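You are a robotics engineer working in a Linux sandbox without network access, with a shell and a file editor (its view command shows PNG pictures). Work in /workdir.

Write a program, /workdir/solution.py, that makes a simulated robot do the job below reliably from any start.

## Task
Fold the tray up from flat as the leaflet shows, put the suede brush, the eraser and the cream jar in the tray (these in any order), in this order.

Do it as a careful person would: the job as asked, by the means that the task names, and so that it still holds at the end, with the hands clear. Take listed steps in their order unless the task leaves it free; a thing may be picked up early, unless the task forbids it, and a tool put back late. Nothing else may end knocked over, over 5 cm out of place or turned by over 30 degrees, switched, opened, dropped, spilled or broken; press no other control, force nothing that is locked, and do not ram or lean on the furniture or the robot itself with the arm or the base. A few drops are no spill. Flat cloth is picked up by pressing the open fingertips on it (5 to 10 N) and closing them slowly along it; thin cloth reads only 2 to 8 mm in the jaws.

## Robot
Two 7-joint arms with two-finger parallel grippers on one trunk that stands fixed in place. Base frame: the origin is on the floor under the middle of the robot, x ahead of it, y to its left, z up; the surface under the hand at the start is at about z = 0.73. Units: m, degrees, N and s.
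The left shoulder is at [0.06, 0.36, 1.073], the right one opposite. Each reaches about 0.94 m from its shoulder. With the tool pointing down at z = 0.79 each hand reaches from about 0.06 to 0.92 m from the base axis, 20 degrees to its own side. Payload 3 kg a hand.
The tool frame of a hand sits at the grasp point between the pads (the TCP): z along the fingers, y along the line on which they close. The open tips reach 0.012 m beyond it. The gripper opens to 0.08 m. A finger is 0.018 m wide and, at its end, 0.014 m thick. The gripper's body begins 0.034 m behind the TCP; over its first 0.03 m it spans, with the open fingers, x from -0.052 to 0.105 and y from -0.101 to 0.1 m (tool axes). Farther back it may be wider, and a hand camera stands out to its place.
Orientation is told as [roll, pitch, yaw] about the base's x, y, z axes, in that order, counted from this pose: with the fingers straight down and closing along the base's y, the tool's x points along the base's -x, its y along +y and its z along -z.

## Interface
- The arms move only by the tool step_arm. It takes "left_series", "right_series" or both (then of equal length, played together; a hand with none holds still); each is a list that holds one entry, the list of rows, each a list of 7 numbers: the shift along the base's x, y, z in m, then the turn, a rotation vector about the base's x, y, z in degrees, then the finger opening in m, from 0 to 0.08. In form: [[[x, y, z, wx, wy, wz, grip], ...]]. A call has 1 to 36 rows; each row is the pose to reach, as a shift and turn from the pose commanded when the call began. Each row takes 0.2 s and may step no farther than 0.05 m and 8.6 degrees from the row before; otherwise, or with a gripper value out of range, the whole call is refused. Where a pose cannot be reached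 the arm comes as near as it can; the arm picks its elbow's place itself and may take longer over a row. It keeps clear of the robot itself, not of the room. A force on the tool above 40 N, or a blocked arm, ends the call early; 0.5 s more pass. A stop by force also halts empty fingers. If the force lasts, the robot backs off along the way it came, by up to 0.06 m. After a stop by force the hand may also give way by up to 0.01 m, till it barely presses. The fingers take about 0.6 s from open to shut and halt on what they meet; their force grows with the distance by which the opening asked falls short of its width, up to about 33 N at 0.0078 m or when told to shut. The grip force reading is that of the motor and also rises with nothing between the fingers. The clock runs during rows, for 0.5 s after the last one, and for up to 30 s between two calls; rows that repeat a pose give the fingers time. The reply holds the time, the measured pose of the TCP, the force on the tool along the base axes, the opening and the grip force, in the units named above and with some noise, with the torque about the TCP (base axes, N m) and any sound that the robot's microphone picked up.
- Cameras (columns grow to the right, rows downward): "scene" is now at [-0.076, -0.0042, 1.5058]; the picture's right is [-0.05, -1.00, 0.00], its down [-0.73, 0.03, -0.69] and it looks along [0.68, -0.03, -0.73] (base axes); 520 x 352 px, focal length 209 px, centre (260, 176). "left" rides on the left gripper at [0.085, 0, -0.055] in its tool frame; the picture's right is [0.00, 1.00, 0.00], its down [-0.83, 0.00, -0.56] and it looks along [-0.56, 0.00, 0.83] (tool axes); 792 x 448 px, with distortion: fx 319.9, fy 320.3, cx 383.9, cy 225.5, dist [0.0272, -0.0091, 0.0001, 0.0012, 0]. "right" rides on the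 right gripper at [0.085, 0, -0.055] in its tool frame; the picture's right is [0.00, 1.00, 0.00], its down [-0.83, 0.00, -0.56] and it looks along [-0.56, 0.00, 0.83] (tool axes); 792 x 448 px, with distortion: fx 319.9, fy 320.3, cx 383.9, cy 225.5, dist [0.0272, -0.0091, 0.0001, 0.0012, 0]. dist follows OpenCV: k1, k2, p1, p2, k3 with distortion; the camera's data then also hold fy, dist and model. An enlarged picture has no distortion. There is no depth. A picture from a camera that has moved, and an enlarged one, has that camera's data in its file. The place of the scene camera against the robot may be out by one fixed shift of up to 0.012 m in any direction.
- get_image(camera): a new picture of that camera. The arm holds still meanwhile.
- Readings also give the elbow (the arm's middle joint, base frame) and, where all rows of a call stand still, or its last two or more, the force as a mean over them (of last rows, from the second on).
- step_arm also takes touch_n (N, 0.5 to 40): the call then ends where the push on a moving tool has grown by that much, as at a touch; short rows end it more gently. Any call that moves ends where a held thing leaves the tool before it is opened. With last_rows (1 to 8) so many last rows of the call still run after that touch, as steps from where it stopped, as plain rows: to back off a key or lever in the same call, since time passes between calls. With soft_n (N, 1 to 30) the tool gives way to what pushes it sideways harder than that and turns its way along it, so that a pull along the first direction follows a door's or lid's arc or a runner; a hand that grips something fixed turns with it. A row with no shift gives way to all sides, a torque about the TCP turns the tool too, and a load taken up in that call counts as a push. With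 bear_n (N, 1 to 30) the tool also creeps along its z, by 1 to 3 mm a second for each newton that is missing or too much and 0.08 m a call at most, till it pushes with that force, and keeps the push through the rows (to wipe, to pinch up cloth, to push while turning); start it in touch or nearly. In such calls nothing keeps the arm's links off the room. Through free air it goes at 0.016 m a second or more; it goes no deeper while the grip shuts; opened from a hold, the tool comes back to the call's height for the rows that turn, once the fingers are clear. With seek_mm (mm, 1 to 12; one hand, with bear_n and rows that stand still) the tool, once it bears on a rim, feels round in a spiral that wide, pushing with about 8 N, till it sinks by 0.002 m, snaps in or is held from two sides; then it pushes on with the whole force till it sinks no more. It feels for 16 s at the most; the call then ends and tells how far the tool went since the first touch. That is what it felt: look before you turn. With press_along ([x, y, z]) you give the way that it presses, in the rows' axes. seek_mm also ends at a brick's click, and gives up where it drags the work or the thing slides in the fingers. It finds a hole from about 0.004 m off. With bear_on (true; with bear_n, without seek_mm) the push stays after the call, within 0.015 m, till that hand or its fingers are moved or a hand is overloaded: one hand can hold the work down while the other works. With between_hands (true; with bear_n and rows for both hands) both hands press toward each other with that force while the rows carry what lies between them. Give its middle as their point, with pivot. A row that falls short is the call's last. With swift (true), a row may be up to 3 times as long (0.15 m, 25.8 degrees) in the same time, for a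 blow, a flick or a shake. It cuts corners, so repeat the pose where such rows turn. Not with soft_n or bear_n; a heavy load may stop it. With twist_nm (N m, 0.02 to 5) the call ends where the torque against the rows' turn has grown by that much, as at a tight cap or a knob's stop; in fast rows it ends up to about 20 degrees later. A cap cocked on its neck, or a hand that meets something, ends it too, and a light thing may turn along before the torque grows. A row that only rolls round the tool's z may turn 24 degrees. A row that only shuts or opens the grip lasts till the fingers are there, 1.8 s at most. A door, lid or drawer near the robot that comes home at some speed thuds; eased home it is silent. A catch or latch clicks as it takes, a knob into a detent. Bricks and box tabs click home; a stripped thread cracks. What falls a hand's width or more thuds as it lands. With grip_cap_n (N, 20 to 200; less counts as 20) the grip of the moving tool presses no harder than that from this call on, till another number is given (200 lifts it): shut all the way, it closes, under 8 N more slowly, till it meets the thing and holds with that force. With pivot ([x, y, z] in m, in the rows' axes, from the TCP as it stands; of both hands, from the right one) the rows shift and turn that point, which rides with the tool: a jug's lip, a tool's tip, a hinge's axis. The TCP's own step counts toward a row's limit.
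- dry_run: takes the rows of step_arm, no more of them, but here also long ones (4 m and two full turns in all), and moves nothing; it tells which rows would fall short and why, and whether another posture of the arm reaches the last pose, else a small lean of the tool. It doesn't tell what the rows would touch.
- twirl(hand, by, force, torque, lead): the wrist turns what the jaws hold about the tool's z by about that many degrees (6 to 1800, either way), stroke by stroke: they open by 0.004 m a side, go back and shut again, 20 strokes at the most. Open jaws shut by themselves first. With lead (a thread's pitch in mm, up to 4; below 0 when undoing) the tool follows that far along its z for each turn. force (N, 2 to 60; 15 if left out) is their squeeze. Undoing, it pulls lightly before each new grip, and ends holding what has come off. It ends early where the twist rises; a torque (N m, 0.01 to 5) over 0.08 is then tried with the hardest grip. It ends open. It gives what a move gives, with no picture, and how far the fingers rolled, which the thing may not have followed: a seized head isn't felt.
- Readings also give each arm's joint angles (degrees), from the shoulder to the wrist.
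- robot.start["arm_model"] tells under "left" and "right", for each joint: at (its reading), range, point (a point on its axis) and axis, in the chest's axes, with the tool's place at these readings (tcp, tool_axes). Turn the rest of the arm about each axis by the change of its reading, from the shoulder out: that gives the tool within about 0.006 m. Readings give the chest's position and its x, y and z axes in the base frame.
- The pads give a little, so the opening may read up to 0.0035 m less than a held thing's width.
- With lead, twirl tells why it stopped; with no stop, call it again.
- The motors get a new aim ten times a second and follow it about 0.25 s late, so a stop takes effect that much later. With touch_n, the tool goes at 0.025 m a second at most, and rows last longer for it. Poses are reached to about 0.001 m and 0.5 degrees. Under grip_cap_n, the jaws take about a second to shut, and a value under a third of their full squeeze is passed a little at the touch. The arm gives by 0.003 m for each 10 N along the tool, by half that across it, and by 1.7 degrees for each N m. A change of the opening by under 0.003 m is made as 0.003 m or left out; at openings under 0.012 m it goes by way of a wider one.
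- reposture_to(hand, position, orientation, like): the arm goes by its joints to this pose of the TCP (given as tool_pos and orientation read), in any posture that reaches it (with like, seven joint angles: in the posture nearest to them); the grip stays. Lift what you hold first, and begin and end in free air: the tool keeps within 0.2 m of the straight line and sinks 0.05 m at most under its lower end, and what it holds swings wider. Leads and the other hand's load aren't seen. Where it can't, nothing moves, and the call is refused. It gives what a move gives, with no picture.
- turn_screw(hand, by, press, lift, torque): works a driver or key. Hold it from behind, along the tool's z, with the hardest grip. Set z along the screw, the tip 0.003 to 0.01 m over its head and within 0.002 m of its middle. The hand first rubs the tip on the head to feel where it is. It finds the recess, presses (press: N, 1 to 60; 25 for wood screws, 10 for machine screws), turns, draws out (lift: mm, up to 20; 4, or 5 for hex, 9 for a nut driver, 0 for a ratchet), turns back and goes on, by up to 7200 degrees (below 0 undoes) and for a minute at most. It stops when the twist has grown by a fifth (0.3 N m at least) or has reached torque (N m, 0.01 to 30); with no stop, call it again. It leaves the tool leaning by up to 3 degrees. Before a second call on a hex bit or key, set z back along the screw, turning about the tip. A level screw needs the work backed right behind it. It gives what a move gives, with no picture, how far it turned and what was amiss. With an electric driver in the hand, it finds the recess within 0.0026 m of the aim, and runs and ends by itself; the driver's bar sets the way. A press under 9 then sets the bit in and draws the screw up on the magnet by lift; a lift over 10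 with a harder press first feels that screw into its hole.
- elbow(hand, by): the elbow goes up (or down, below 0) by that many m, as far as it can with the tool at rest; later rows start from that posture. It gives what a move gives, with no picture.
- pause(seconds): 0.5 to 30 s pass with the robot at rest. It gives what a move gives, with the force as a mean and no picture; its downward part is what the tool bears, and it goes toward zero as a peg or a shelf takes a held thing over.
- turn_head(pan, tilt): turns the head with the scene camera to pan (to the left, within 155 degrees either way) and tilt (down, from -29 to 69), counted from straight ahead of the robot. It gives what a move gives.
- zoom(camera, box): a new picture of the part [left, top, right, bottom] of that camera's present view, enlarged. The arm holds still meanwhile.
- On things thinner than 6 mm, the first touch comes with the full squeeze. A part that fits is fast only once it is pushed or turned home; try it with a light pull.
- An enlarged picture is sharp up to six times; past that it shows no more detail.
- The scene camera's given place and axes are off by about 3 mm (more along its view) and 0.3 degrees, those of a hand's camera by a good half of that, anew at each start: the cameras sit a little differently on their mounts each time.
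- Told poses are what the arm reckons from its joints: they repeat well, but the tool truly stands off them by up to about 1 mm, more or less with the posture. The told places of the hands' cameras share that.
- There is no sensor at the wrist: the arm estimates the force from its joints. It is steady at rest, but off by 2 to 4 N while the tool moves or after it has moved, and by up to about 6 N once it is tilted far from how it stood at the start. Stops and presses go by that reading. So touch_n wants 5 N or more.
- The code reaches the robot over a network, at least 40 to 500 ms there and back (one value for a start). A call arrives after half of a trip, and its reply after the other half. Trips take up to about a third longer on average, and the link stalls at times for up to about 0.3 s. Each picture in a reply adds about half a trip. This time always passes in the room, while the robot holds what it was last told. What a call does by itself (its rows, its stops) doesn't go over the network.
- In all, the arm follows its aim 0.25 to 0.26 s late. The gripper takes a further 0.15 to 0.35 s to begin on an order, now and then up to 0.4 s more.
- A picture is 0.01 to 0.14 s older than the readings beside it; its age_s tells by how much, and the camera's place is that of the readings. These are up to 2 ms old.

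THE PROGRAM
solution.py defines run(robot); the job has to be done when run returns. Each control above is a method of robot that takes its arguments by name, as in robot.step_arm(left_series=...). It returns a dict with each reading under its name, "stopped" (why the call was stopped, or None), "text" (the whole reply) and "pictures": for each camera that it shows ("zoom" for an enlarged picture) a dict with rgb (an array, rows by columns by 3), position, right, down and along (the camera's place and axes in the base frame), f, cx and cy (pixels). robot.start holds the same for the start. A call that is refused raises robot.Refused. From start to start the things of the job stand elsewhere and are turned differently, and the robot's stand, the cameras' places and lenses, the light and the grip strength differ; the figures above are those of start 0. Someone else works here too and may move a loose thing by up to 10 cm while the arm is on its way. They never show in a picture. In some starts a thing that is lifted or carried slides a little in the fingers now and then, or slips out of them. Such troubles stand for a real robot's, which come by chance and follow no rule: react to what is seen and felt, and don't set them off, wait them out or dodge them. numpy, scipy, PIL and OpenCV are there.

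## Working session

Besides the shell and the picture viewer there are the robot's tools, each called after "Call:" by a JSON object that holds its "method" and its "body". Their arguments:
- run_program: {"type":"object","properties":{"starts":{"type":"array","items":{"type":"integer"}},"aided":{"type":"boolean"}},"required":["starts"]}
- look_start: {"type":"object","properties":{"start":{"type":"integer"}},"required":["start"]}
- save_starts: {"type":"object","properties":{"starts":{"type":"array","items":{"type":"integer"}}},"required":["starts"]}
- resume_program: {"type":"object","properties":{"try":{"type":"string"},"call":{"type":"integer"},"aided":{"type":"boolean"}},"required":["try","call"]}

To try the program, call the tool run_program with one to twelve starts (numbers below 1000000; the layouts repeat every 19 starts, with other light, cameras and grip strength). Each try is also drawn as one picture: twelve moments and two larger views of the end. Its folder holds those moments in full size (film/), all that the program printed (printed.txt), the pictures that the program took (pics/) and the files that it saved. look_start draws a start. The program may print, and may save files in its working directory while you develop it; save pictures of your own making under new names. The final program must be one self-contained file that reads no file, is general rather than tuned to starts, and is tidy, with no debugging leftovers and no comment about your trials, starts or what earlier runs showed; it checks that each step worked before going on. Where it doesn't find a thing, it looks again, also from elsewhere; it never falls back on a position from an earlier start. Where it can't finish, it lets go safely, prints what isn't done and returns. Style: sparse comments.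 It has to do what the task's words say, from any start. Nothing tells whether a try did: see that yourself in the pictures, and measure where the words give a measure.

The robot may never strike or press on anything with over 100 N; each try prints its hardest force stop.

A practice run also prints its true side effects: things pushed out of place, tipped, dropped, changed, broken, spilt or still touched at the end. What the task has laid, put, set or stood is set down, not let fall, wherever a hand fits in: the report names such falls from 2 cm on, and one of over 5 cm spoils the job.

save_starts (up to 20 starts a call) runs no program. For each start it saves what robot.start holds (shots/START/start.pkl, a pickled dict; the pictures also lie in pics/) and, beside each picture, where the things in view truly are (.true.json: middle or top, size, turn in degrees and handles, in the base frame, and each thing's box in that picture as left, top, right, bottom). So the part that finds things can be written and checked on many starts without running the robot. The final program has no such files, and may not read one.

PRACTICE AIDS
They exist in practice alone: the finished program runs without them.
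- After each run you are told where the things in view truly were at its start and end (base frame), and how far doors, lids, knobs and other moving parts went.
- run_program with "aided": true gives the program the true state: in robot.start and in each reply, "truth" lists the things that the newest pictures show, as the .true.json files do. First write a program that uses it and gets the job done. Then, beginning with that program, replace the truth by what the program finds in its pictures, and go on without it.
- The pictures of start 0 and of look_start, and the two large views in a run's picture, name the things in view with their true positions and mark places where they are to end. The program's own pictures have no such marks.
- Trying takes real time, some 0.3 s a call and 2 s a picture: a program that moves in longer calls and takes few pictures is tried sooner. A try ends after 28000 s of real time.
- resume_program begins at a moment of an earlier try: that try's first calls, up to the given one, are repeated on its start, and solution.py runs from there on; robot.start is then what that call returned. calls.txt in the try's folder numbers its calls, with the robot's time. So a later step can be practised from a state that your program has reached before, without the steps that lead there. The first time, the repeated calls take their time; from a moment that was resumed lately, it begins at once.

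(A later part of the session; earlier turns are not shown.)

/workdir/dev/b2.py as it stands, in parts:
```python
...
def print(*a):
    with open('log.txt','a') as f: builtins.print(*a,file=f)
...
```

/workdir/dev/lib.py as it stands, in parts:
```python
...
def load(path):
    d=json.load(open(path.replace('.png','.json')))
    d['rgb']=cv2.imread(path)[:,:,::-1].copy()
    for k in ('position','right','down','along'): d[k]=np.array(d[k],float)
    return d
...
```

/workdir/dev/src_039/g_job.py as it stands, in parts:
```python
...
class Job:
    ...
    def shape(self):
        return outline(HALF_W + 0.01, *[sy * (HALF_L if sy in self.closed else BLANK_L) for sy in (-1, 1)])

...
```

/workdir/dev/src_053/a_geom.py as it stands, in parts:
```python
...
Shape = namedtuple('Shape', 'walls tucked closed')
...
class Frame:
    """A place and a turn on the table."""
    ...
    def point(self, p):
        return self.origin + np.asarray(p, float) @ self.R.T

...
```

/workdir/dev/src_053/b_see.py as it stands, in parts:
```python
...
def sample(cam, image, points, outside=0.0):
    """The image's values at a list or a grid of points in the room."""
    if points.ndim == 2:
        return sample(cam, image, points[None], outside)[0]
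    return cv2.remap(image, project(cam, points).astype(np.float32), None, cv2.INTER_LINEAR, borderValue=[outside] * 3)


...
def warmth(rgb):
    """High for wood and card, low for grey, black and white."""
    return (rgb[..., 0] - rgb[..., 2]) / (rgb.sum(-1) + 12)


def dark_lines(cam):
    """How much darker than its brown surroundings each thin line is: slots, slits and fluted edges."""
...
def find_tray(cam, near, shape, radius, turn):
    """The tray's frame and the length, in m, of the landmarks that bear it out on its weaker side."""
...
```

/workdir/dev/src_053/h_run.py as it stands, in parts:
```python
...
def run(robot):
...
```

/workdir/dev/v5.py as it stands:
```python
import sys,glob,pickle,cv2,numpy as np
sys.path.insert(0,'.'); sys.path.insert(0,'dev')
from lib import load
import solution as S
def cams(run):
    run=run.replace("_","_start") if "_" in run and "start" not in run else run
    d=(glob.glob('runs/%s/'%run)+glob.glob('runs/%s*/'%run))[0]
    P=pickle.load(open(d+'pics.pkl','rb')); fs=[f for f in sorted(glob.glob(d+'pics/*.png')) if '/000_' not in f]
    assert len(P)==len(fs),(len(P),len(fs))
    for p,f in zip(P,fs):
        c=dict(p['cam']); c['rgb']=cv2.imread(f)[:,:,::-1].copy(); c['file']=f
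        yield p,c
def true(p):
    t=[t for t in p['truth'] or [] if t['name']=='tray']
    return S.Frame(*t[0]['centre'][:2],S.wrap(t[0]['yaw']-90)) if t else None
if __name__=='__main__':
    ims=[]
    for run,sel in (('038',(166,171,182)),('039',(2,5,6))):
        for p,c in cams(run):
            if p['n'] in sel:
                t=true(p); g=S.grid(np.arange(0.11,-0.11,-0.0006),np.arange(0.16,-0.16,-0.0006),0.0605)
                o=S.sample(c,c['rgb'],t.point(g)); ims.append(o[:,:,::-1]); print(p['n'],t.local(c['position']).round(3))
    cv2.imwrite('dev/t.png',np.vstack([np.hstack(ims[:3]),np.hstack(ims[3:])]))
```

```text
truly, at the start (base frame, m): tray middle [0.627, 0.017, 0.731], turned -65.0 degrees; suede brush middle [0.782, -0.371, 0.755], turned 71.0 degrees; tray inside top [0.631, 0.019, 0.733], turned -65.0 degrees; eraser middle [0.708, -0.34, 0.75], turned 60.0 degrees; cream jar middle [0.628, -0.306, 0.76], turned 67.0 degrees; tray left front ear middle [0.478, 0.105, 0.731], turned to 0.0 degrees (shut 90.0, open 0.0); tray left outer wall middle [0.568, 0.147, 0.731], turned to 0.0 degrees (shut 90.0, open 0.0); tray front wall middle [0.536, -0.024, 0.731], turned to 0.0 degrees (shut 90.0, open 0.0); tray left wall top middle [0.555, 0.176, 0.731], turned to 0.0 degrees (shut 90.0, open 0.0); tray left inner wall middle [0.542, 0.205, 0.731], turned to 0.0 degrees (shut 90.0, open 0.0); small black work board middle [0.713, -0.342, 0.735], turned 67.0 degrees; tray left back ear middle [0.659, 0.188, 0.731], turned to 0.0 degrees (shut 90.0, open 0.0); tray right front ear middle [0.596, -0.153, 0.731], turned to 0.0 degrees (shut 90.0, open 0.0); tray back wall middle [0.719, 0.059, 0.731], turned to 0.0 degrees (shut 90.0, open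 0.0); tray right inner wall middle [0.713, -0.171, 0.731], turned to 0.0 degrees (shut 90.0, open 0.0); tray right outer wall middle [0.687, -0.112, 0.731], turned to 0.0 degrees (shut 90.0, open 0.0)
truly, at the end (base frame, m): tray middle [0.582, 0.061, 0.731], turned -99.0 degrees; suede brush middle [0.571, 0.094, 0.748], turned 80.0 degrees; tray inside top [0.586, 0.061, 0.733], turned -99.0 degrees; eraser middle [0.596, 0.004, 0.743], turned -10.0 degrees; cream jar middle [0.619, 0.096, 0.753], turned 58.0 degrees; tray right wall top middle [0.565, -0.048, 0.79], turned to 89.0 degrees (shut 90.0, open 0.0); tray back wall middle [0.653, 0.05, 0.761], turned to 89.4 degrees (shut 90.0, open 0.0); tray right inner wall middle [0.565, -0.044, 0.761], turned to 90.3 degrees (shut 90.0, open 0.0); tray right outer wall middle [0.564, -0.051, 0.761], turned to 89.5 degrees (shut 90.0, open 0.0); tray right back ear middle [0.604, -0.054, 0.76], turned to 89.6 degrees (shut 90.0, open 0.0); tray front wall middle [0.512, 0.073, 0.761], turned to 90.2 degrees (shut 90.0, open 0.0); tray right front ear middle [0.526, -0.041, 0.759], turned to 89.6 degrees (shut 90.0, open 0.0); tray left wall top middle [0.6, 0.17, 0.79], turned to 90.2 degrees (shut 90.0, open 0.0); tray left inner wall middle [0.599, 0.166, 0.761], turned to 89.1 degrees (shut 90.0, open 0.0); tray left back ear middle [0.639, 0.164, 0.76], turned to 89.6 degrees (shut 90.0, open 0.0); tray left outer wall middle [0.6, 0.173, 0.761], turned to 89.5 degrees (shut 90.0, open 0.0)
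truly, parts that move: tray left front ear turns from 90 (shut) to 0 (open) degrees: 0 at the start, -63.6 to 153.6 on the way, 89.6 at the end; tray left outer wall turns from 90 (shut) to 0 (open) degrees: 0 at the start, -0.7 to 90.4 on the way, 89.5 at the end; tray front wall turns from 90 (shut) to 0 (open) degrees: 0 at the start, -0.7 to 156.3 on the way, 90.2 at the end; tray left wall top turns from 90 (shut) to 0 (open) degrees: 0 at the start, 0 to 99.6 on the way, 90.2 at the end; tray left inner wall turns from 90 (shut) to 0 (open) degrees: 0 at the start, 0 to 110.3 on the way, 89.1 at the end; tray left back ear turns from 90 (shut) to 0 (open) degrees: 0 at the start, -72.6 to 150.8 on the way, 89.6 at the end; tray right front ear turns from 90 (shut) to 0 (open) degrees: 0 at the start, -63.6 to 151 on the way, 89.6 at the end; tray back wall turns from 90 (shut) to 0 (open) degrees: 0 at the start, 0 to 159.1 on the way, 89.4 at the end

start 1012: the program ran to its end; ended at 587 s after 290 calls; force stops 0; side effects: none; picture: runs/053_start1012/film.png
truly, at the start (base frame, m): tray middle [0.503, 0.198, 0.731], turned -93.0 degrees; suede brush middle [0.565, -0.139, 0.755], turned -157.0 degrees; tray inside top [0.507, 0.198, 0.733], turned -93.0 degrees; eraser middle [0.591, -0.215, 0.75], turned -168.0 degrees; cream jar middle [0.619, -0.297, 0.76], turned -161.0 degrees; tray left back ear middle [0.61, 0.334, 0.731], turned to 0.0 degrees (shut 90.0, open 0.0); tray left outer wall middle [0.511, 0.341, 0.731], turned to 0.0 degrees (shut 90.0, open 0.0); tray back wall middle [0.604, 0.193, 0.731], turned to 0.0 degrees (shut 90.0, open 0.0); tray left wall top middle [0.513, 0.373, 0.731], turned to 0.0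 degrees (shut 90.0, open 0.0); tray left inner wall middle [0.515, 0.405, 0.731], turned to 0.0 degrees (shut 90.0, open 0.0); small black work board middle [0.589, -0.21, 0.735], turned -161.0 degrees; tray left front ear middle [0.412, 0.346, 0.731], turned to 0.0 degrees (shut 90.0, open 0.0); tray front wall middle [0.403, 0.204, 0.731], turned to 0.0 degrees (shut 90.0, open 0.0); tray leaflet middle [0.853, 0.121, 0.863], turned -86.0 degrees; tray right back ear middle [0.594, 0.051, 0.731], turned to 0.0 degrees (shut 90.0, open 0.0); tray right outer wall middle [0.495, 0.056, 0.731], turned to 0.0 degrees (shut 90.0, open 0.0)
truly, at the end (base frame, m): tray middle [0.484, 0.179, 0.731], turned -110.0 degrees; suede brush middle [0.479, 0.211, 0.748], turned -110.0 degrees; tray inside top [0.488, 0.178, 0.733], turned -110.0 degrees; eraser middle [0.486, 0.118, 0.743], turned 160.0 degrees; cream jar middle [0.526, 0.206, 0.753], turned 174.0 degrees; tray right wall top middle [0.446, 0.076, 0.79], turned to 88.8 degrees (shut 90.0, open 0.0); tray back wall middle [0.552, 0.154, 0.761], turned to 89.4 degrees (shut 90.0, open 0.0); tray right inner wall middle [0.448, 0.079, 0.761], turned to 90.5 degrees (shut 90.0, open 0.0); tray right outer wall middle [0.445, 0.073, 0.761], turned to 89.5 degrees (shut 90.0, open 0.0); tray right back ear middle [0.483, 0.062, 0.76], turned to 89.6 degrees (shut 90.0, open 0.0); tray front wall middle [0.417, 0.204, 0.761], turned to 90.1 degrees (shut 90.0, open 0.0); tray right front ear middle [0.409, 0.089, 0.759], turned to 89.6 degrees (shut 90.0, open 0.0); tray left wall top middle [0.522, 0.283, 0.789], turned to 90.7 degrees (shut 90.0, open 0.0); tray left inner wall middle [0.521, 0.279, 0.761], turned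 to 88.6 degrees (shut 90.0, open 0.0); tray left back ear middle [0.56, 0.269, 0.76], turned to 89.6 degrees (shut 90.0, open 0.0); tray left outer wall middle [0.524, 0.286, 0.761], turned to 89.5 degrees (shut 90.0, open 0.0)
truly, parts that move: tray left back ear turns from 90 (shut) to 0 (open) degrees: 0 at the start, -70 to 151.2 on the way, 89.6 at the end; tray left outer wall turns from 90 (shut) to 0 (open) degrees: 0 at the start, 0 to 90.4 on the way, 89.5 at the end; tray back wall turns from 90 (shut) to 0 (open) degrees: 0 at the start, 0 to 158.3 on the way, 89.4 at the end; tray left wall top turns from 90 (shut) to 0 (open) degrees: 0 at the start, 0 to 99 on the way, 90.7 at the end; tray left inner wall turns from 90 (shut) to 0 (open) degrees: 0 at the start, 0 to 109 on the way, 88.6 at the end; tray left front ear turns from 90 (shut) to 0 (open) degrees: 0 at the start, -69.3 to 153 on the way, 89.6 at the end; tray front wall turns from 90 (shut) to 0 (open) degrees: 0 at the start, -0.7 to 158.1 on the way, 90.1 at the end; tray right back ear turns from 90 (shut) to 0 (open) degrees: 0 at the start, -70 to 147.6 on the way, 89.6 at the end

start 1008: the program ran to its end; ended at 615 s after 296 calls; force stops 0; side effects: none; picture: runs/053_start1008/film.png
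truly, at the start (base frame, m): tray middle [0.545, 0.108, 0.731], turned -70.0 degrees; suede brush middle [0.53, -0.305, 0.755], turned -120.0 degrees; tray inside top [0.549, 0.109, 0.733], turned -70.0 degrees; eraser middle [0.596, -0.35, 0.75], turned -131.0 degrees; cream jar middle [0.668, -0.399, 0.76], turned -124.0 degrees; tray back wall middle [0.639, 0.143, 0.731], turned to 0.0 degrees (shut 90.0, open 0.0); tray leaflet middle [0.837, 0.098, 0.863], turned -93.0 degrees; tray left back ear middle [0.589, 0.276, 0.731], turned to 0.0 degrees (shut 90.0, open 0.0); small black work board middle [0.592, -0.347, 0.735], turned -124.0 degrees; tray right back ear middle [0.687, 0.009, 0.731], turned to 0.0 degrees (shut 90.0, open 0.0); tray left outer wall middle [0.496, 0.242, 0.731], turned to 0.0 degrees (shut 90.0, open 0.0); tray left wall top middle [0.484, 0.272, 0.731], turned to 0.0 degrees (shut 90.0, open 0.0); tray right outer wall middle [0.594, -0.026, 0.731], turned to 0.0 degrees (shut 90.0, open 0.0); tray left inner wall middle [0.473, 0.302, 0.731], turned to 0.0 degrees (shut 90.0, open 0.0); tray front wall middle [0.45, 0.073, 0.731], turned to 0.0 degrees (shut 90.0, open 0.0); tray right wall top middle [0.605, -0.056, 0.731], turned to 0.0 degrees (shut 90.0, open 0.0)
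truly, at the end (base frame, m): tray middle [0.51, 0.098, 0.731], turned -100.0 degrees; suede brush middle [0.501, 0.13, 0.748], turned -100.0 degrees; tray inside top [0.514, 0.098, 0.733], turned -100.0 degrees; eraser middle [0.524, 0.039, 0.743], turned 170.0 degrees; cream jar middle [0.548, 0.133, 0.753], turned -134.0 degrees; tray right wall top middle [0.491, -0.01, 0.79], turned to 88.9 degrees (shut 90.0, open 0.0); tray back wall middle [0.581, 0.086, 0.761], turned to 89.4 degrees (shut 90.0, open 0.0); tray right inner wall middle [0.491, -0.007, 0.761], turned to 90.4 degrees (shut 90.0, open 0.0); tray right outer wall middle [0.49, -0.014, 0.761], turned to 89.5 degrees (shut 90.0, open 0.0); tray front wall middle [0.44, 0.111, 0.761], turned to 90.3 degrees (shut 90.0, open 0.0); tray right front ear middle [0.452, -0.003, 0.759], turned to 89.6 degrees (shut 90.0, open 0.0); tray left wall top middle [0.529, 0.207, 0.79], turned to 90.2 degrees (shut 90.0, open 0.0); tray left inner wall middle [0.529, 0.203, 0.761], turned to 89.1 degrees (shut 90.0, open 0.0); tray left outer wall middle [0.53, 0.21, 0.761], turned to 89.5 degrees (shut 90.0, open 0.0); tray left front ear middle [0.491, 0.213, 0.759], turned to 89.6 degrees (shut 90.0, open 0.0); tray leaflet middle [0.837, 0.098, 0.863], turned -93.0 degrees
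truly, parts that move: tray back wall turns from 90 (shut) to 0 (open) degrees: 0 at the start, 0 to 158.6 on the way, 89.4 at the end; tray left back ear turns from 90 (shut) to 0 (open) degrees: 0 at the start, -71.1 to 150.4 on the way, 89.6 at the end; tray right back ear turns from 90 (shut) to 0 (open) degrees: 0 at the start, -71.1 to 149.3 on the way, 89.6 at the end; tray left outer wall turns from 90 (shut) to 0 (open) degrees: 0 at the start, -1.7 to 90.4 on the way, 89.5 at the end; tray left wall top turns from 90 (shut) to 0 (open) degrees: 0 at the start, 0 to 99.3 on the way, 90.2 at the end; tray right outer wall turns from 90 (shut) to 0 (open) degrees: 0 at the start, -1.9 to 90.5 on the way, 89.5 at the end; tray left inner wall turns from 90 (shut) to 0 (open) degrees: 0 at the start, 0 to 109.2 on the way, 89.1 at the end; tray front wall turns from 90 (shut) to 0 (open) degrees: 0 at the start, -0.9 to 157.4 on the way, 90.3 at the end

start 1007: the program ran to its end; ended at 926 s after 411 calls; force stops 0; side effects: none; picture: runs/053_start1007/film.png
truly, at the start (base frame, m): tray middle [0.678, 0.26, 0.731], turned 62.0 degrees; suede brush middle [0.69, -0.142, 0.755], turned 153.0 degrees; tray inside top [0.675, 0.262, 0.733], turned 62.0 degrees; eraser middle [0.649, -0.21, 0.75], turned 142.0 degrees; cream jar middle [0.605, -0.285, 0.76], turned 149.0 degrees; small black work board middle [0.652, -0.206, 0.735], turned 149.0 degrees; tray left back ear middle [0.524, 0.181, 0.731], turned to 0.0 degrees (shut 90.0, open 0.0); tray back wall middle [0.589, 0.307, 0.731], turned to 0.0 degrees (shut 90.0, open 0.0); tray left outer wall middle [0.612, 0.134, 0.731], turned to 0.0 degrees (shut 90.0, open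 0.0); tray left wall top middle [0.597, 0.105, 0.731], turned to 0.0 degrees (shut 90.0, open 0.0); tray left inner wall middle [0.582, 0.077, 0.731], turned to 0.0 degrees (shut 90.0, open 0.0); tray left front ear middle [0.7, 0.088, 0.731], turned to 0.0 degrees (shut 90.0, open 0.0); tray right back ear middle [0.657, 0.432, 0.731], turned to 0.0 degrees (shut 90.0, open 0.0)
truly, at the end (base frame, m): tray middle [0.583, 0.079, 0.731], turned 70.0 degrees; suede brush middle [0.578, 0.115, 0.748], turned -110.0 degrees; tray inside top [0.579, 0.081, 0.733], turned 70.0 degrees; eraser middle [0.588, 0.02, 0.743], turned 160.0 degrees; cream jar middle [0.627, 0.107, 0.753], turned 114.0 degrees; tray left wall top middle [0.545, -0.024, 0.79], turned to 88.7 degrees (shut 90.0, open 0.0); tray front wall middle [0.65, 0.055, 0.761], turned to 89.7 degrees (shut 90.0, open 0.0); tray left inner wall middle [0.547, -0.021, 0.761], turned to 90.6 degrees (shut 90.0, open 0.0); tray left outer wall middle [0.544, -0.028, 0.761], turned to 89.5 degrees (shut 90.0, open 0.0); tray back wall middle [0.516, 0.103, 0.761], turned to 90.5 degrees (shut 90.0, open 0.0); tray left back ear middle [0.509, -0.011, 0.759], turned to 89.6 degrees (shut 90.0, open 0.0); tray right wall top middle [0.62, 0.183, 0.789], turned to 90.7 degrees (shut 90.0, open 0.0); tray right inner wall middle [0.619, 0.179, 0.761], turned to 88.6 degrees (shut 90.0, open 0.0); tray right outer wall middle [0.621, 0.186, 0.761], turned to 89.5 degrees (shut 90.0, open 0.0); tray right back ear middle [0.583, 0.196, 0.759], turned to 89.6 degrees (shut 90.0, open 0.0); small black work board middle [0.652, -0.206, 0.735], turned 149.0 degrees
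truly, parts that move: tray left back ear turns from 90 (shut) to 0 (open) degrees: 0 at the start, -68.4 to 149.8 on the way, 89.6 at the end; tray back wall turns from 90 (shut) to 0 (open) degrees: 0 at the start, -2.8 to 157.8 on the way, 90.5 at the end; tray left outer wall turns from 90 (shut) to 0 (open) degrees: 0 at the start, -3.7 to 90.5 on the way, 89.5 at the end; tray left wall top turns from 90 (shut) to 0 (open) degrees: 0 at the start, 0 to 98.4 on the way, 88.7 at the end; tray left inner wall turns from 90 (shut) to 0 (open) degrees: 0 at the start, 0 to 110.1 on the way, 90.6 at the end; tray left front ear turns from 90 (shut) to 0 (open) degrees: 0 at the start, -70.6 to 147.6 on the way, 89.6 at the end; tray right back ear turns from 90 (shut) to 0 (open) degrees: 0 at the start, -68.4 to 153.3 on the way, 89.6 at the end; tray front wall turns from 90 (shut) to 0 (open) degrees: 0 at the start, 0 to 158.5 on the way, 89.7 at the end

start 1010: the program ran to its end; ended at 695 s after 340 calls; force stops 0; side effects: none; picture: runs/053_start1010/film.png
truly, at the start (base frame, m): tray middle [0.501, 0.121, 0.731], turned -79.0 degrees; suede brush middle [0.686, -0.173, 0.755], turned 105.0 degrees; tray inside top [0.505, 0.122, 0.733], turned -79.0 degrees; eraser middle [0.608, -0.189, 0.75], turned 94.0 degrees; cream jar middle [0.522, -0.206, 0.76], turned 101.0 degrees; tray left outer wall middle [0.473, 0.261, 0.731], turned to 0.0 degrees (shut 90.0, open 0.0); tray left wall top middle [0.467, 0.293, 0.731], turned to 0.0 degrees (shut 90.0, open 0.0); tray left back ear middle [0.571, 0.28, 0.731], turned to 0.0 degrees (shut 90.0, open 0.0); tray left inner wall middle [0.461, 0.324, 0.731], turned to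 0.0 degrees (shut 90.0, open 0.0); tray left front ear middle [0.376, 0.241, 0.731], turned to 0.0 degrees (shut 90.0, open 0.0); tray back wall middle [0.6, 0.14, 0.731], turned to 0.0 degrees (shut 90.0, open 0.0); tray front wall middle [0.402, 0.101, 0.731], turned to 0.0 degrees (shut 90.0, open 0.0); small black work board middle [0.613, -0.188, 0.735], turned 101.0 degrees; tray leaflet middle [0.779, 0.188, 0.863], turned -88.0 degrees; tray right outer wall middle [0.529, -0.019, 0.731], turned to 0.0 degrees (shut 90.0, open 0.0); tray right back ear middle [0.626, 0.001, 0.731], turned to 0.0 degrees (shut 90.0, open 0.0)
truly, at the end (base frame, m): tray middle [0.432, 0.22, 0.731], turned -110.0 degrees; suede brush middle [0.427, 0.254, 0.748], turned 70.0 degrees; tray inside top [0.436, 0.218, 0.733], turned -110.0 degrees; eraser middle [0.434, 0.161, 0.743], turned -20.0 degrees; cream jar middle [0.474, 0.248, 0.753], turned 66.0 degrees; tray right wall top middle [0.395, 0.116, 0.79], turned to 88.6 degrees (shut 90.0, open 0.0); tray back wall middle [0.5, 0.195, 0.761], turned to 89.4 degrees (shut 90.0, open 0.0); tray right inner wall middle [0.396, 0.12, 0.761], turned to 90.7 degrees (shut 90.0, open 0.0); tray right outer wall middle [0.393, 0.113, 0.761], turned to 89.5 degrees (shut 90.0, open 0.0); tray front wall middle [0.365, 0.244, 0.761], turned to 90.2 degrees (shut 90.0, open 0.0); tray right front ear middle [0.358, 0.13, 0.759], turned to 89.6 degrees (shut 90.0, open 0.0); tray left wall top middle [0.47, 0.323, 0.789], turned to 90.8 degrees (shut 90.0, open 0.0); tray left inner wall middle [0.468, 0.32, 0.761], turned to 88.5 degrees (shut 90.0, open 0.0); tray left outer wall middle [0.471, 0.326, 0.761], turned to 89.5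 degrees (shut 90.0, open 0.0); tray left front ear middle [0.433, 0.337, 0.759], turned to 89.6 degrees (shut 90.0, open 0.0); tray leaflet middle [0.779, 0.188, 0.863], turned -88.0 degrees
truly, parts that move: tray left outer wall turns from 90 (shut) to 0 (open) degrees: 0 at the start, 0 to 90.4 on the way, 89.5 at the end; tray left wall top turns from 90 (shut) to 0 (open) degrees: 0 at the start, 0 to 98.6 on the way, 90.8 at the end; tray left back ear turns from 90 (shut) to 0 (open) degrees: 0 at the start, -68.1 to 152.8 on the way, 89.6 at the end; tray left inner wall turns from 90 (shut) to 0 (open) degrees: 0 at the start, 0 to 109.6 on the way, 88.5 at the end; tray left front ear turns from 90 (shut) to 0 (open) degrees: 0 at the start, -68 to 152.9 on the way, 89.6 at the end; tray back wall turns from 90 (shut) to 0 (open) degrees: 0 at the start, 0 to 157.7 on the way, 89.4 at the end; tray front wall turns from 90 (shut) to 0 (open) degrees: 0 at the start, -0.7 to 157.7 on the way, 90.2 at the end; tray right outer wall turns from 90 (shut) to 0 (open) degrees: 0 at the start, -2.2 to 90.5 on the way, 89.5 at the end

start 1011: the program ran to its end; ended at 626 s after 294 calls; force stops 0; side effects: none; picture: runs/053_start1011/film.png
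truly, at the start (base frame, m): tray middle [0.501, 0.215, 0.731], turned 78.0 degrees; suede brush middle [0.506, -0.241, 0.755], turned -106.0 degrees; tray inside top [0.497, 0.216, 0.733], turned 78.0 degrees; eraser middle [0.581, -0.268, 0.75], turned -117.0 degrees; cream jar middle [0.663, -0.298, 0.76], turned -110.0 degrees; small black work board middle [0.576, -0.266, 0.735], turned -110.0 degrees; tray leaflet middle [0.808, 0.157, 0.863], turned -72.0 degrees; tray front wall middle [0.6, 0.195, 0.731], turned to 0.0 degrees (shut 90.0, open 0.0); tray left front ear middle [0.569, 0.056, 0.731], turned to 0.0 degrees (shut 90.0, open 0.0); tray left outer wall middle [0.472, 0.076, 0.731], turned to 0.0 degrees (shut 90.0, open 0.0); tray right front ear middle [0.628, 0.334, 0.731], turned to 0.0 degrees (shut 90.0, open 0.0); tray left wall top middle [0.465, 0.044, 0.731], turned to 0.0 degrees (shut 90.0, open 0.0); tray right outer wall middle [0.531, 0.355, 0.731], turned to 0.0 degrees (shut 90.0, open 0.0); tray left inner wall middle [0.459, 0.013, 0.731], turned to 0.0 degrees (shut 90.0, open 0.0); tray back wall middle [0.403, 0.236, 0.731], turned to 0.0 degrees (shut 90.0, open 0.0); tray right wall top middle [0.537, 0.387, 0.731], turned to 0.0 degrees (shut 90.0, open 0.0)
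truly, at the end (base frame, m): tray middle [0.471, 0.179, 0.731], turned 81.0 degrees; suede brush middle [0.458, 0.211, 0.748], turned -99.0 degrees; tray inside top [0.467, 0.18, 0.733], turned 81.0 degrees; eraser middle [0.486, 0.122, 0.743], turned 171.0 degrees; cream jar middle [0.507, 0.214, 0.753], turned -122.0 degrees; tray left wall top middle [0.454, 0.07, 0.79], turned to 89.0 degrees (shut 90.0, open 0.0); tray front wall middle [0.542, 0.168, 0.761], turned to 89.4 degrees (shut 90.0, open 0.0); tray left inner wall middle [0.455, 0.074, 0.761], turned to 90.3 degrees (shut 90.0, open 0.0); tray left outer wall middle [0.454, 0.067, 0.761], turned to 89.5 degrees (shut 90.0, open 0.0); tray back wall middle [0.401, 0.19, 0.761], turned to 90.3 degrees (shut 90.0, open 0.0); tray left back ear middle [0.415, 0.076, 0.759], turned to 89.6 degrees (shut 90.0, open 0.0); tray right wall top middle [0.488, 0.288, 0.789], turned to 90.5 degrees (shut 90.0, open 0.0); tray right inner wall middle [0.487, 0.284, 0.761], turned to 88.8 degrees (shut 90.0, open 0.0); tray right outer wall middle [0.488, 0.291, 0.761], turned to 89.5 degrees (shut 90.0, open 0.0); tray right back ear middle [0.449, 0.294, 0.759], turned to 89.6 degrees (shut 90.0, open 0.0); tray leaflet middle [0.808, 0.157, 0.863], turned -72.0 degrees
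truly, parts that move: tray front wall turns from 90 (shut) to 0 (open) degrees: 0 at the start, 0 to 156.9 on the way, 89.4 at the end; tray left front ear turns from 90 (shut) to 0 (open) degrees: 0 at the start, -65.4 to 150.6 on the way, 89.6 at the end; tray left outer wall turns from 90 (shut) to 0 (open) degrees: 0 at the start, -2 to 90.5 on the way, 89.5 at the end; tray right front ear turns from 90 (shut) to 0 (open) degrees: 0 at the start, -65.4 to 150.3 on the way, 89.6 at the end; tray left wall top turns from 90 (shut) to 0 (open) degrees: 0 at the start, 0 to 99.6 on the way, 89 at the end; tray right outer wall turns from 90 (shut) to 0 (open) degrees: 0 at the start, 0 to 90.4 on the way, 89.5 at the end; tray left inner wall turns from 90 (shut) to 0 (open) degrees: 0 at the start, 0 to 108.8 on the way, 90.3 at the end; tray back wall turns from 90 (shut) to 0 (open) degrees: 0 at the start, -0.8 to 158.2 on the way, 90.3 at the end
```

```bash
cd /workdir; ls runs/053_start1019 | head; ls runs/053_start1019/pics | head -12; head -c 1800 runs/053_start1019/calls.txt; cat runs/053_start1019/pics/$(ls runs/053_start1019/pics | grep json | sed -n 5p) | head -c 900; cat dev/lib.py; cat dev/sh2.py
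```

```text
calls.txt
film
film.png
pics
printed.txt
solution.py
000_left.json
000_left.png
000_right.json
000_right.png
000_scene.json
000_scene.png
002_left.json
002_left.png
003_right.json
003_right.png
005_left.json
005_left.png
1 2.1 s step_arm
2 2.2 s get_image
3 2.4 s get_image
4 4.2 s step_arm
5 4.3 s get_image
6 4.4 s get_image
7 7.8 s step_arm
8 7.9 s get_image
9 8.0 s get_image
10 9.8 s step_arm
11 9.9 s get_image
12 10.1 s get_image
13 13.2 s step_arm
14 13.3 s get_image
15 13.4 s get_image
16 15.3 s step_arm
17 15.3 s get_image
18 15.5 s get_image
19 19.3 s step_arm
20 20.9 s reposture_to
21 23.6 s step_arm
22 23.7 s get_image
23 23.9 s get_image
24 25.7 s step_arm
25 25.8 s get_image
26 25.9 s get_image
27 29.1 s step_arm
28 29.2 s get_image
29 29.4 s get_image
30 31.2 s step_arm
31 31.3 s get_image
32 31.4 s get_image
33 34.5 s step_arm
34 34.6 s get_image
35 34.8 s get_image
36 36.8 s step_arm
37 36.8 s get_image
38 37.0 s get_image
39 41.6 s step_arm
40 44.9 s step_arm
41 45.0 s get_image
42 47.4 s step_arm
43 47.4 s get_image
44 49.8 s step_arm
45 49.8 s get_image
46 51.8 s step_arm
47 51.9 s get_image
48 54.4 s step_arm
49 54.5 s get_image
50 59.6 s step_arm
51 59.7 s get_image
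52 61.3 s step_arm
53 65.2 s step_arm
54 66.5 s reposture_to
55 69.4 s step_arm
56 69.5 s get_image
57 74.6 s step_arm
58 74.7 s get_image
59 76.2 s step_arm
60 79.4 s step_arm
61 80.7 s reposture_to
62 83.6 s step_arm
63 83.7 s get_image
64 88.8 s step_arm
65 88.9 s get_image
66 90.5 s step_arm
67 93.7 s step_arm
68 94.9 s reposture_to
69 98.5 s step_arm
70 98.6 s get_image
71 103.8 s step_arm
72 103.9 s get_image
73 106.2 s step_arm
74 109.4 s step_arm
75 110.7 s reposture_to
76 113.6 s step_arm
77 113.7 s get_image
78 118.9 s step_arm
79 118.9 s get_image
80 120.5 s step_arm
81 123.7 s step_arm
82 125.0 s reposture_to
83 127.8 s step_arm
84 127.8 s get_image
85 133.2 s step_arm
86 133.2 s get_image
87 134.8 s step_arm
88 138.0 s step_arm
89 139.3 s reposture_to
90 142.8 s step_arm
91 142.9 s get_image
9{"position": [0.5593, -0.22, 1.1491], "right": [0.0036, 1.0, -0.0051], "down": [0.8712, -0.0006, 0.4909], "along": [0.4909, -0.0063, -0.8712], "f": 319.9, "cx": 383.9, "cy": 225.5, "fy": 320.3, "dist": [0.0272, -0.0091, 0.0001, 0.0012, 0], "model": "radial", "age_s": 0.053}import cv2,numpy as np,json
def load(path):
    d=json.load(open(path.replace('.png','.json')))
    d['rgb']=cv2.imread(path)[:,:,::-1].copy()
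    for k in ('position','right','down','along'): d[k]=np.array(d[k],float)
    return d
def project(c,P):
    Q=np.asarray(P,float)-c['position']
    z=Q@c['along']; x=Q@c['right']/z; y=Q@c['down']/z
    if 'dist' in c and c['dist'] is not None:
        k1,k2,p1,p2,k3=c['dist']; r2=x*x+y*y; s=1+k1*r2+k2*r2**2+k3*r2**3
        x,y=x*s+2*p1*x*y+p2*(r2+2*x*x), y*s+p1*(r2+2*y*y)+2*p2*x*y
    return np.stack([c['f']*x+c['cx'],c.get('fy',c['f'])*y+c['cy']],-1)
def ortho(c,cen,yaw,w,h,res,z):
    u=(np.arange(int(w/res))+.5)*res-w/2; v=h/2-(np.arange(int(h/res))+.5)*res
    U,V=np.meshgrid(u,v); a=np.radians(yaw)
    P=np.stack([cen[0]+U*np.cos(a)-V*np.sin(a),cen[1]+U*np.sin(a)+V*np.cos(a),np.full_like(U,z)],-1)
    px=project(c,P).astype(np.float32)
    return cv2.remap(c['rgb'],px[...,0],px[...,1],cv2.INTER_CUBIC)
import sys; sys.path.insert(0,'dev')
from v5 import *
cols=int(sys.argv[1]); w=int(sys.argv[2]); ims=[]
for a in sys.argv[3:]:
    run,ns=a.split(':'); ns=[int(n) for n in ns.split(',')]
    for p,c in cams(run):
        if p['n'] in ns:
            im=cv2.resize(c['rgb'][:,:,::-1],None,fx=w/792,fy=w/792,interpolation=cv2.INTER_AREA)
            cv2.putText(im,'%s #%d'%(run,p['n']),(3,14),0,0.45,(0,255,255),1); ims.append(im)
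while len(ims)%cols: ims.append(ims[0]*0)
cv2.imwrite('dev/t.png',np.vstack([np.hstack(ims[i:i+cols]) for i in range(0,len(ims),cols)]))
```

View /workdir/runs/053_start1019/film.png

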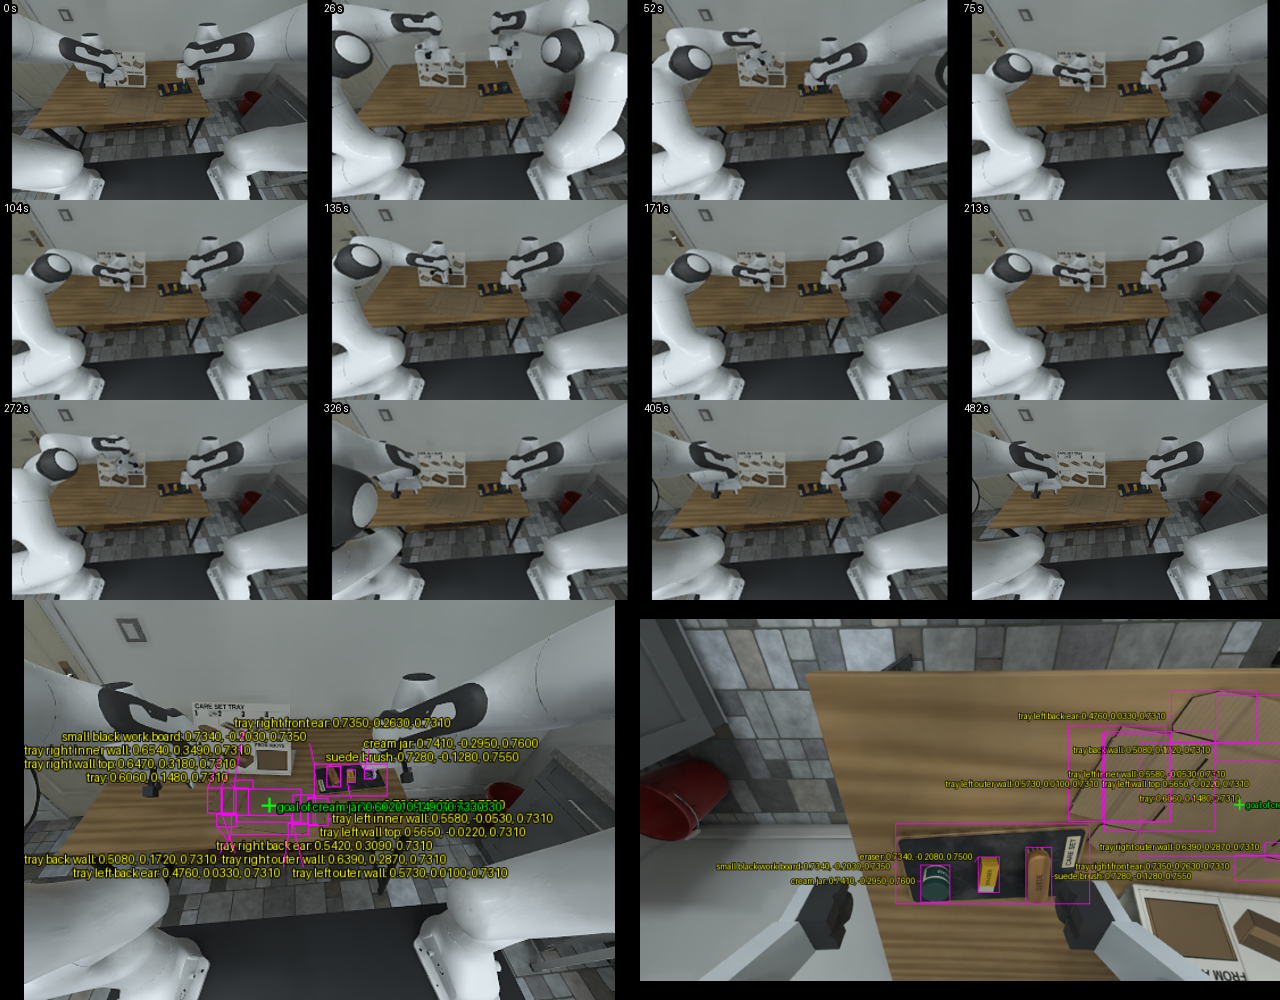

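```bash
cd /workdir && cat > dev/u1.py <<'EOF'
import sys,glob; sys.path.insert(0,'dev'); sys.path.insert(0,'.')
from lib import load
import cv2,numpy as np,solution as S
def pics(run,a=1,b=9999):
    for f in sorted(glob.glob('runs/%s/pics/*.png'%run.replace('_','_start'))):
        n=int(f.split('/')[-1][:3])
        if a<=n<=b: c=load(f); c['n']=n; c['file']=f; yield c
def sheet(ims,cols,w):
    ims=[cv2.resize(i,None,fx=w/i.shape[1],fy=w/i.shape[1],interpolation=cv2.INTER_AREA) for i in ims]
    while len(ims)%cols: ims.append(ims[0]*0)
    cv2.imwrite('dev/t.png',np.vstack([np.hstack(ims[i:i+cols]) for i in range(0,len(ims),cols)]))
EOF
python3 - <<'EOF'
import sys; sys.path.insert(0,'dev')
from u1 import *
flat=S.Shape({1:0.,-1:0.},set(),set()); T=S.Frame(0.606,0.148,-13); ims=[]
for c in pics('053_1019',1,50):
    if 'left' not in c['file']: continue
    f,q=S.find_tray(c,S.Frame(0.6,c['position'][1]),flat,0.3,90); f2,q2=S.find_tray(c,T,flat,0.01,3)
    w=S.warmth(c['rgb'].astype(np.float32)); p=S.sample(c,w,T.point([(0,0,0.003)]))
    print(c['n'],c['position'],f.origin[:2].round(3),round(f.yaw),'q%.3f'%q,'true q%.3f'%q2,'warmth',p.round(2))
    if c['n'] in (2,5,41): ims+=[c['rgb'][:,:,::-1],cv2.cvtColor(np.uint8(S.dark_lines(c)*255),8)]
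sheet(ims,2,640)
EOF
```

```text
2 [0.5598 0.2199 1.1501] [0.73 0.05] 5 q0.038 true q0.032 warmth [0.09]
5 [0.5599 0.2195 1.1501] [0.711 0.032] -1 q0.021 true q0.023 warmth [0.1]
9 [0.4789 0.2198 1.1502] [0.606 0.143] -13 q0.034 true q0.034 warmth [0.1]
12 [0.4794 0.2189 1.1503] [0.606 0.145] -13 q0.028 true q0.028 warmth [0.09]
16 [0.6199 0.2189 1.1499] [0.73 0.05] 5 q0.040 true q0.014 warmth [0.09]
19 [0.6191 0.2201 1.1503] [0.606 0.143] -13 q0.042 true q0.042 warmth [0.09]
25 [0.5602 0.2191 1.1505] [0.731 0.05 ] 5 q0.037 true q0.039 warmth [0.1]
29 [0.5605 0.2191 1.1506] [0.606 0.144] -13 q0.024 true q0.024 warmth [0.1]
32 [0.479  0.2193 1.1503] [0.721 0.05 ] 3 q0.043 true q0.026 warmth [0.09]
36 [0.4801 0.2192 1.1502] [0.606 0.145] -14 q0.009 true q0.009 warmth [0.09]
39 [0.6206 0.2191 1.151 ] [0.729 0.05 ] 5 q0.038 true q0.007 warmth [0.09]
43 [0.6198 0.2196 1.1507] [0.606 0.144] -13 q0.057 true q0.057 warmth [0.09]
48 [0.5782 0.2424 0.9945] [0.696 0.037] -7 q0.036 true q0.052 warmth [0.09]
50 [0.579  0.2415 1.0697] [0.685 0.046] 5 q0.041 true q0.030 warmth [0.09]
```

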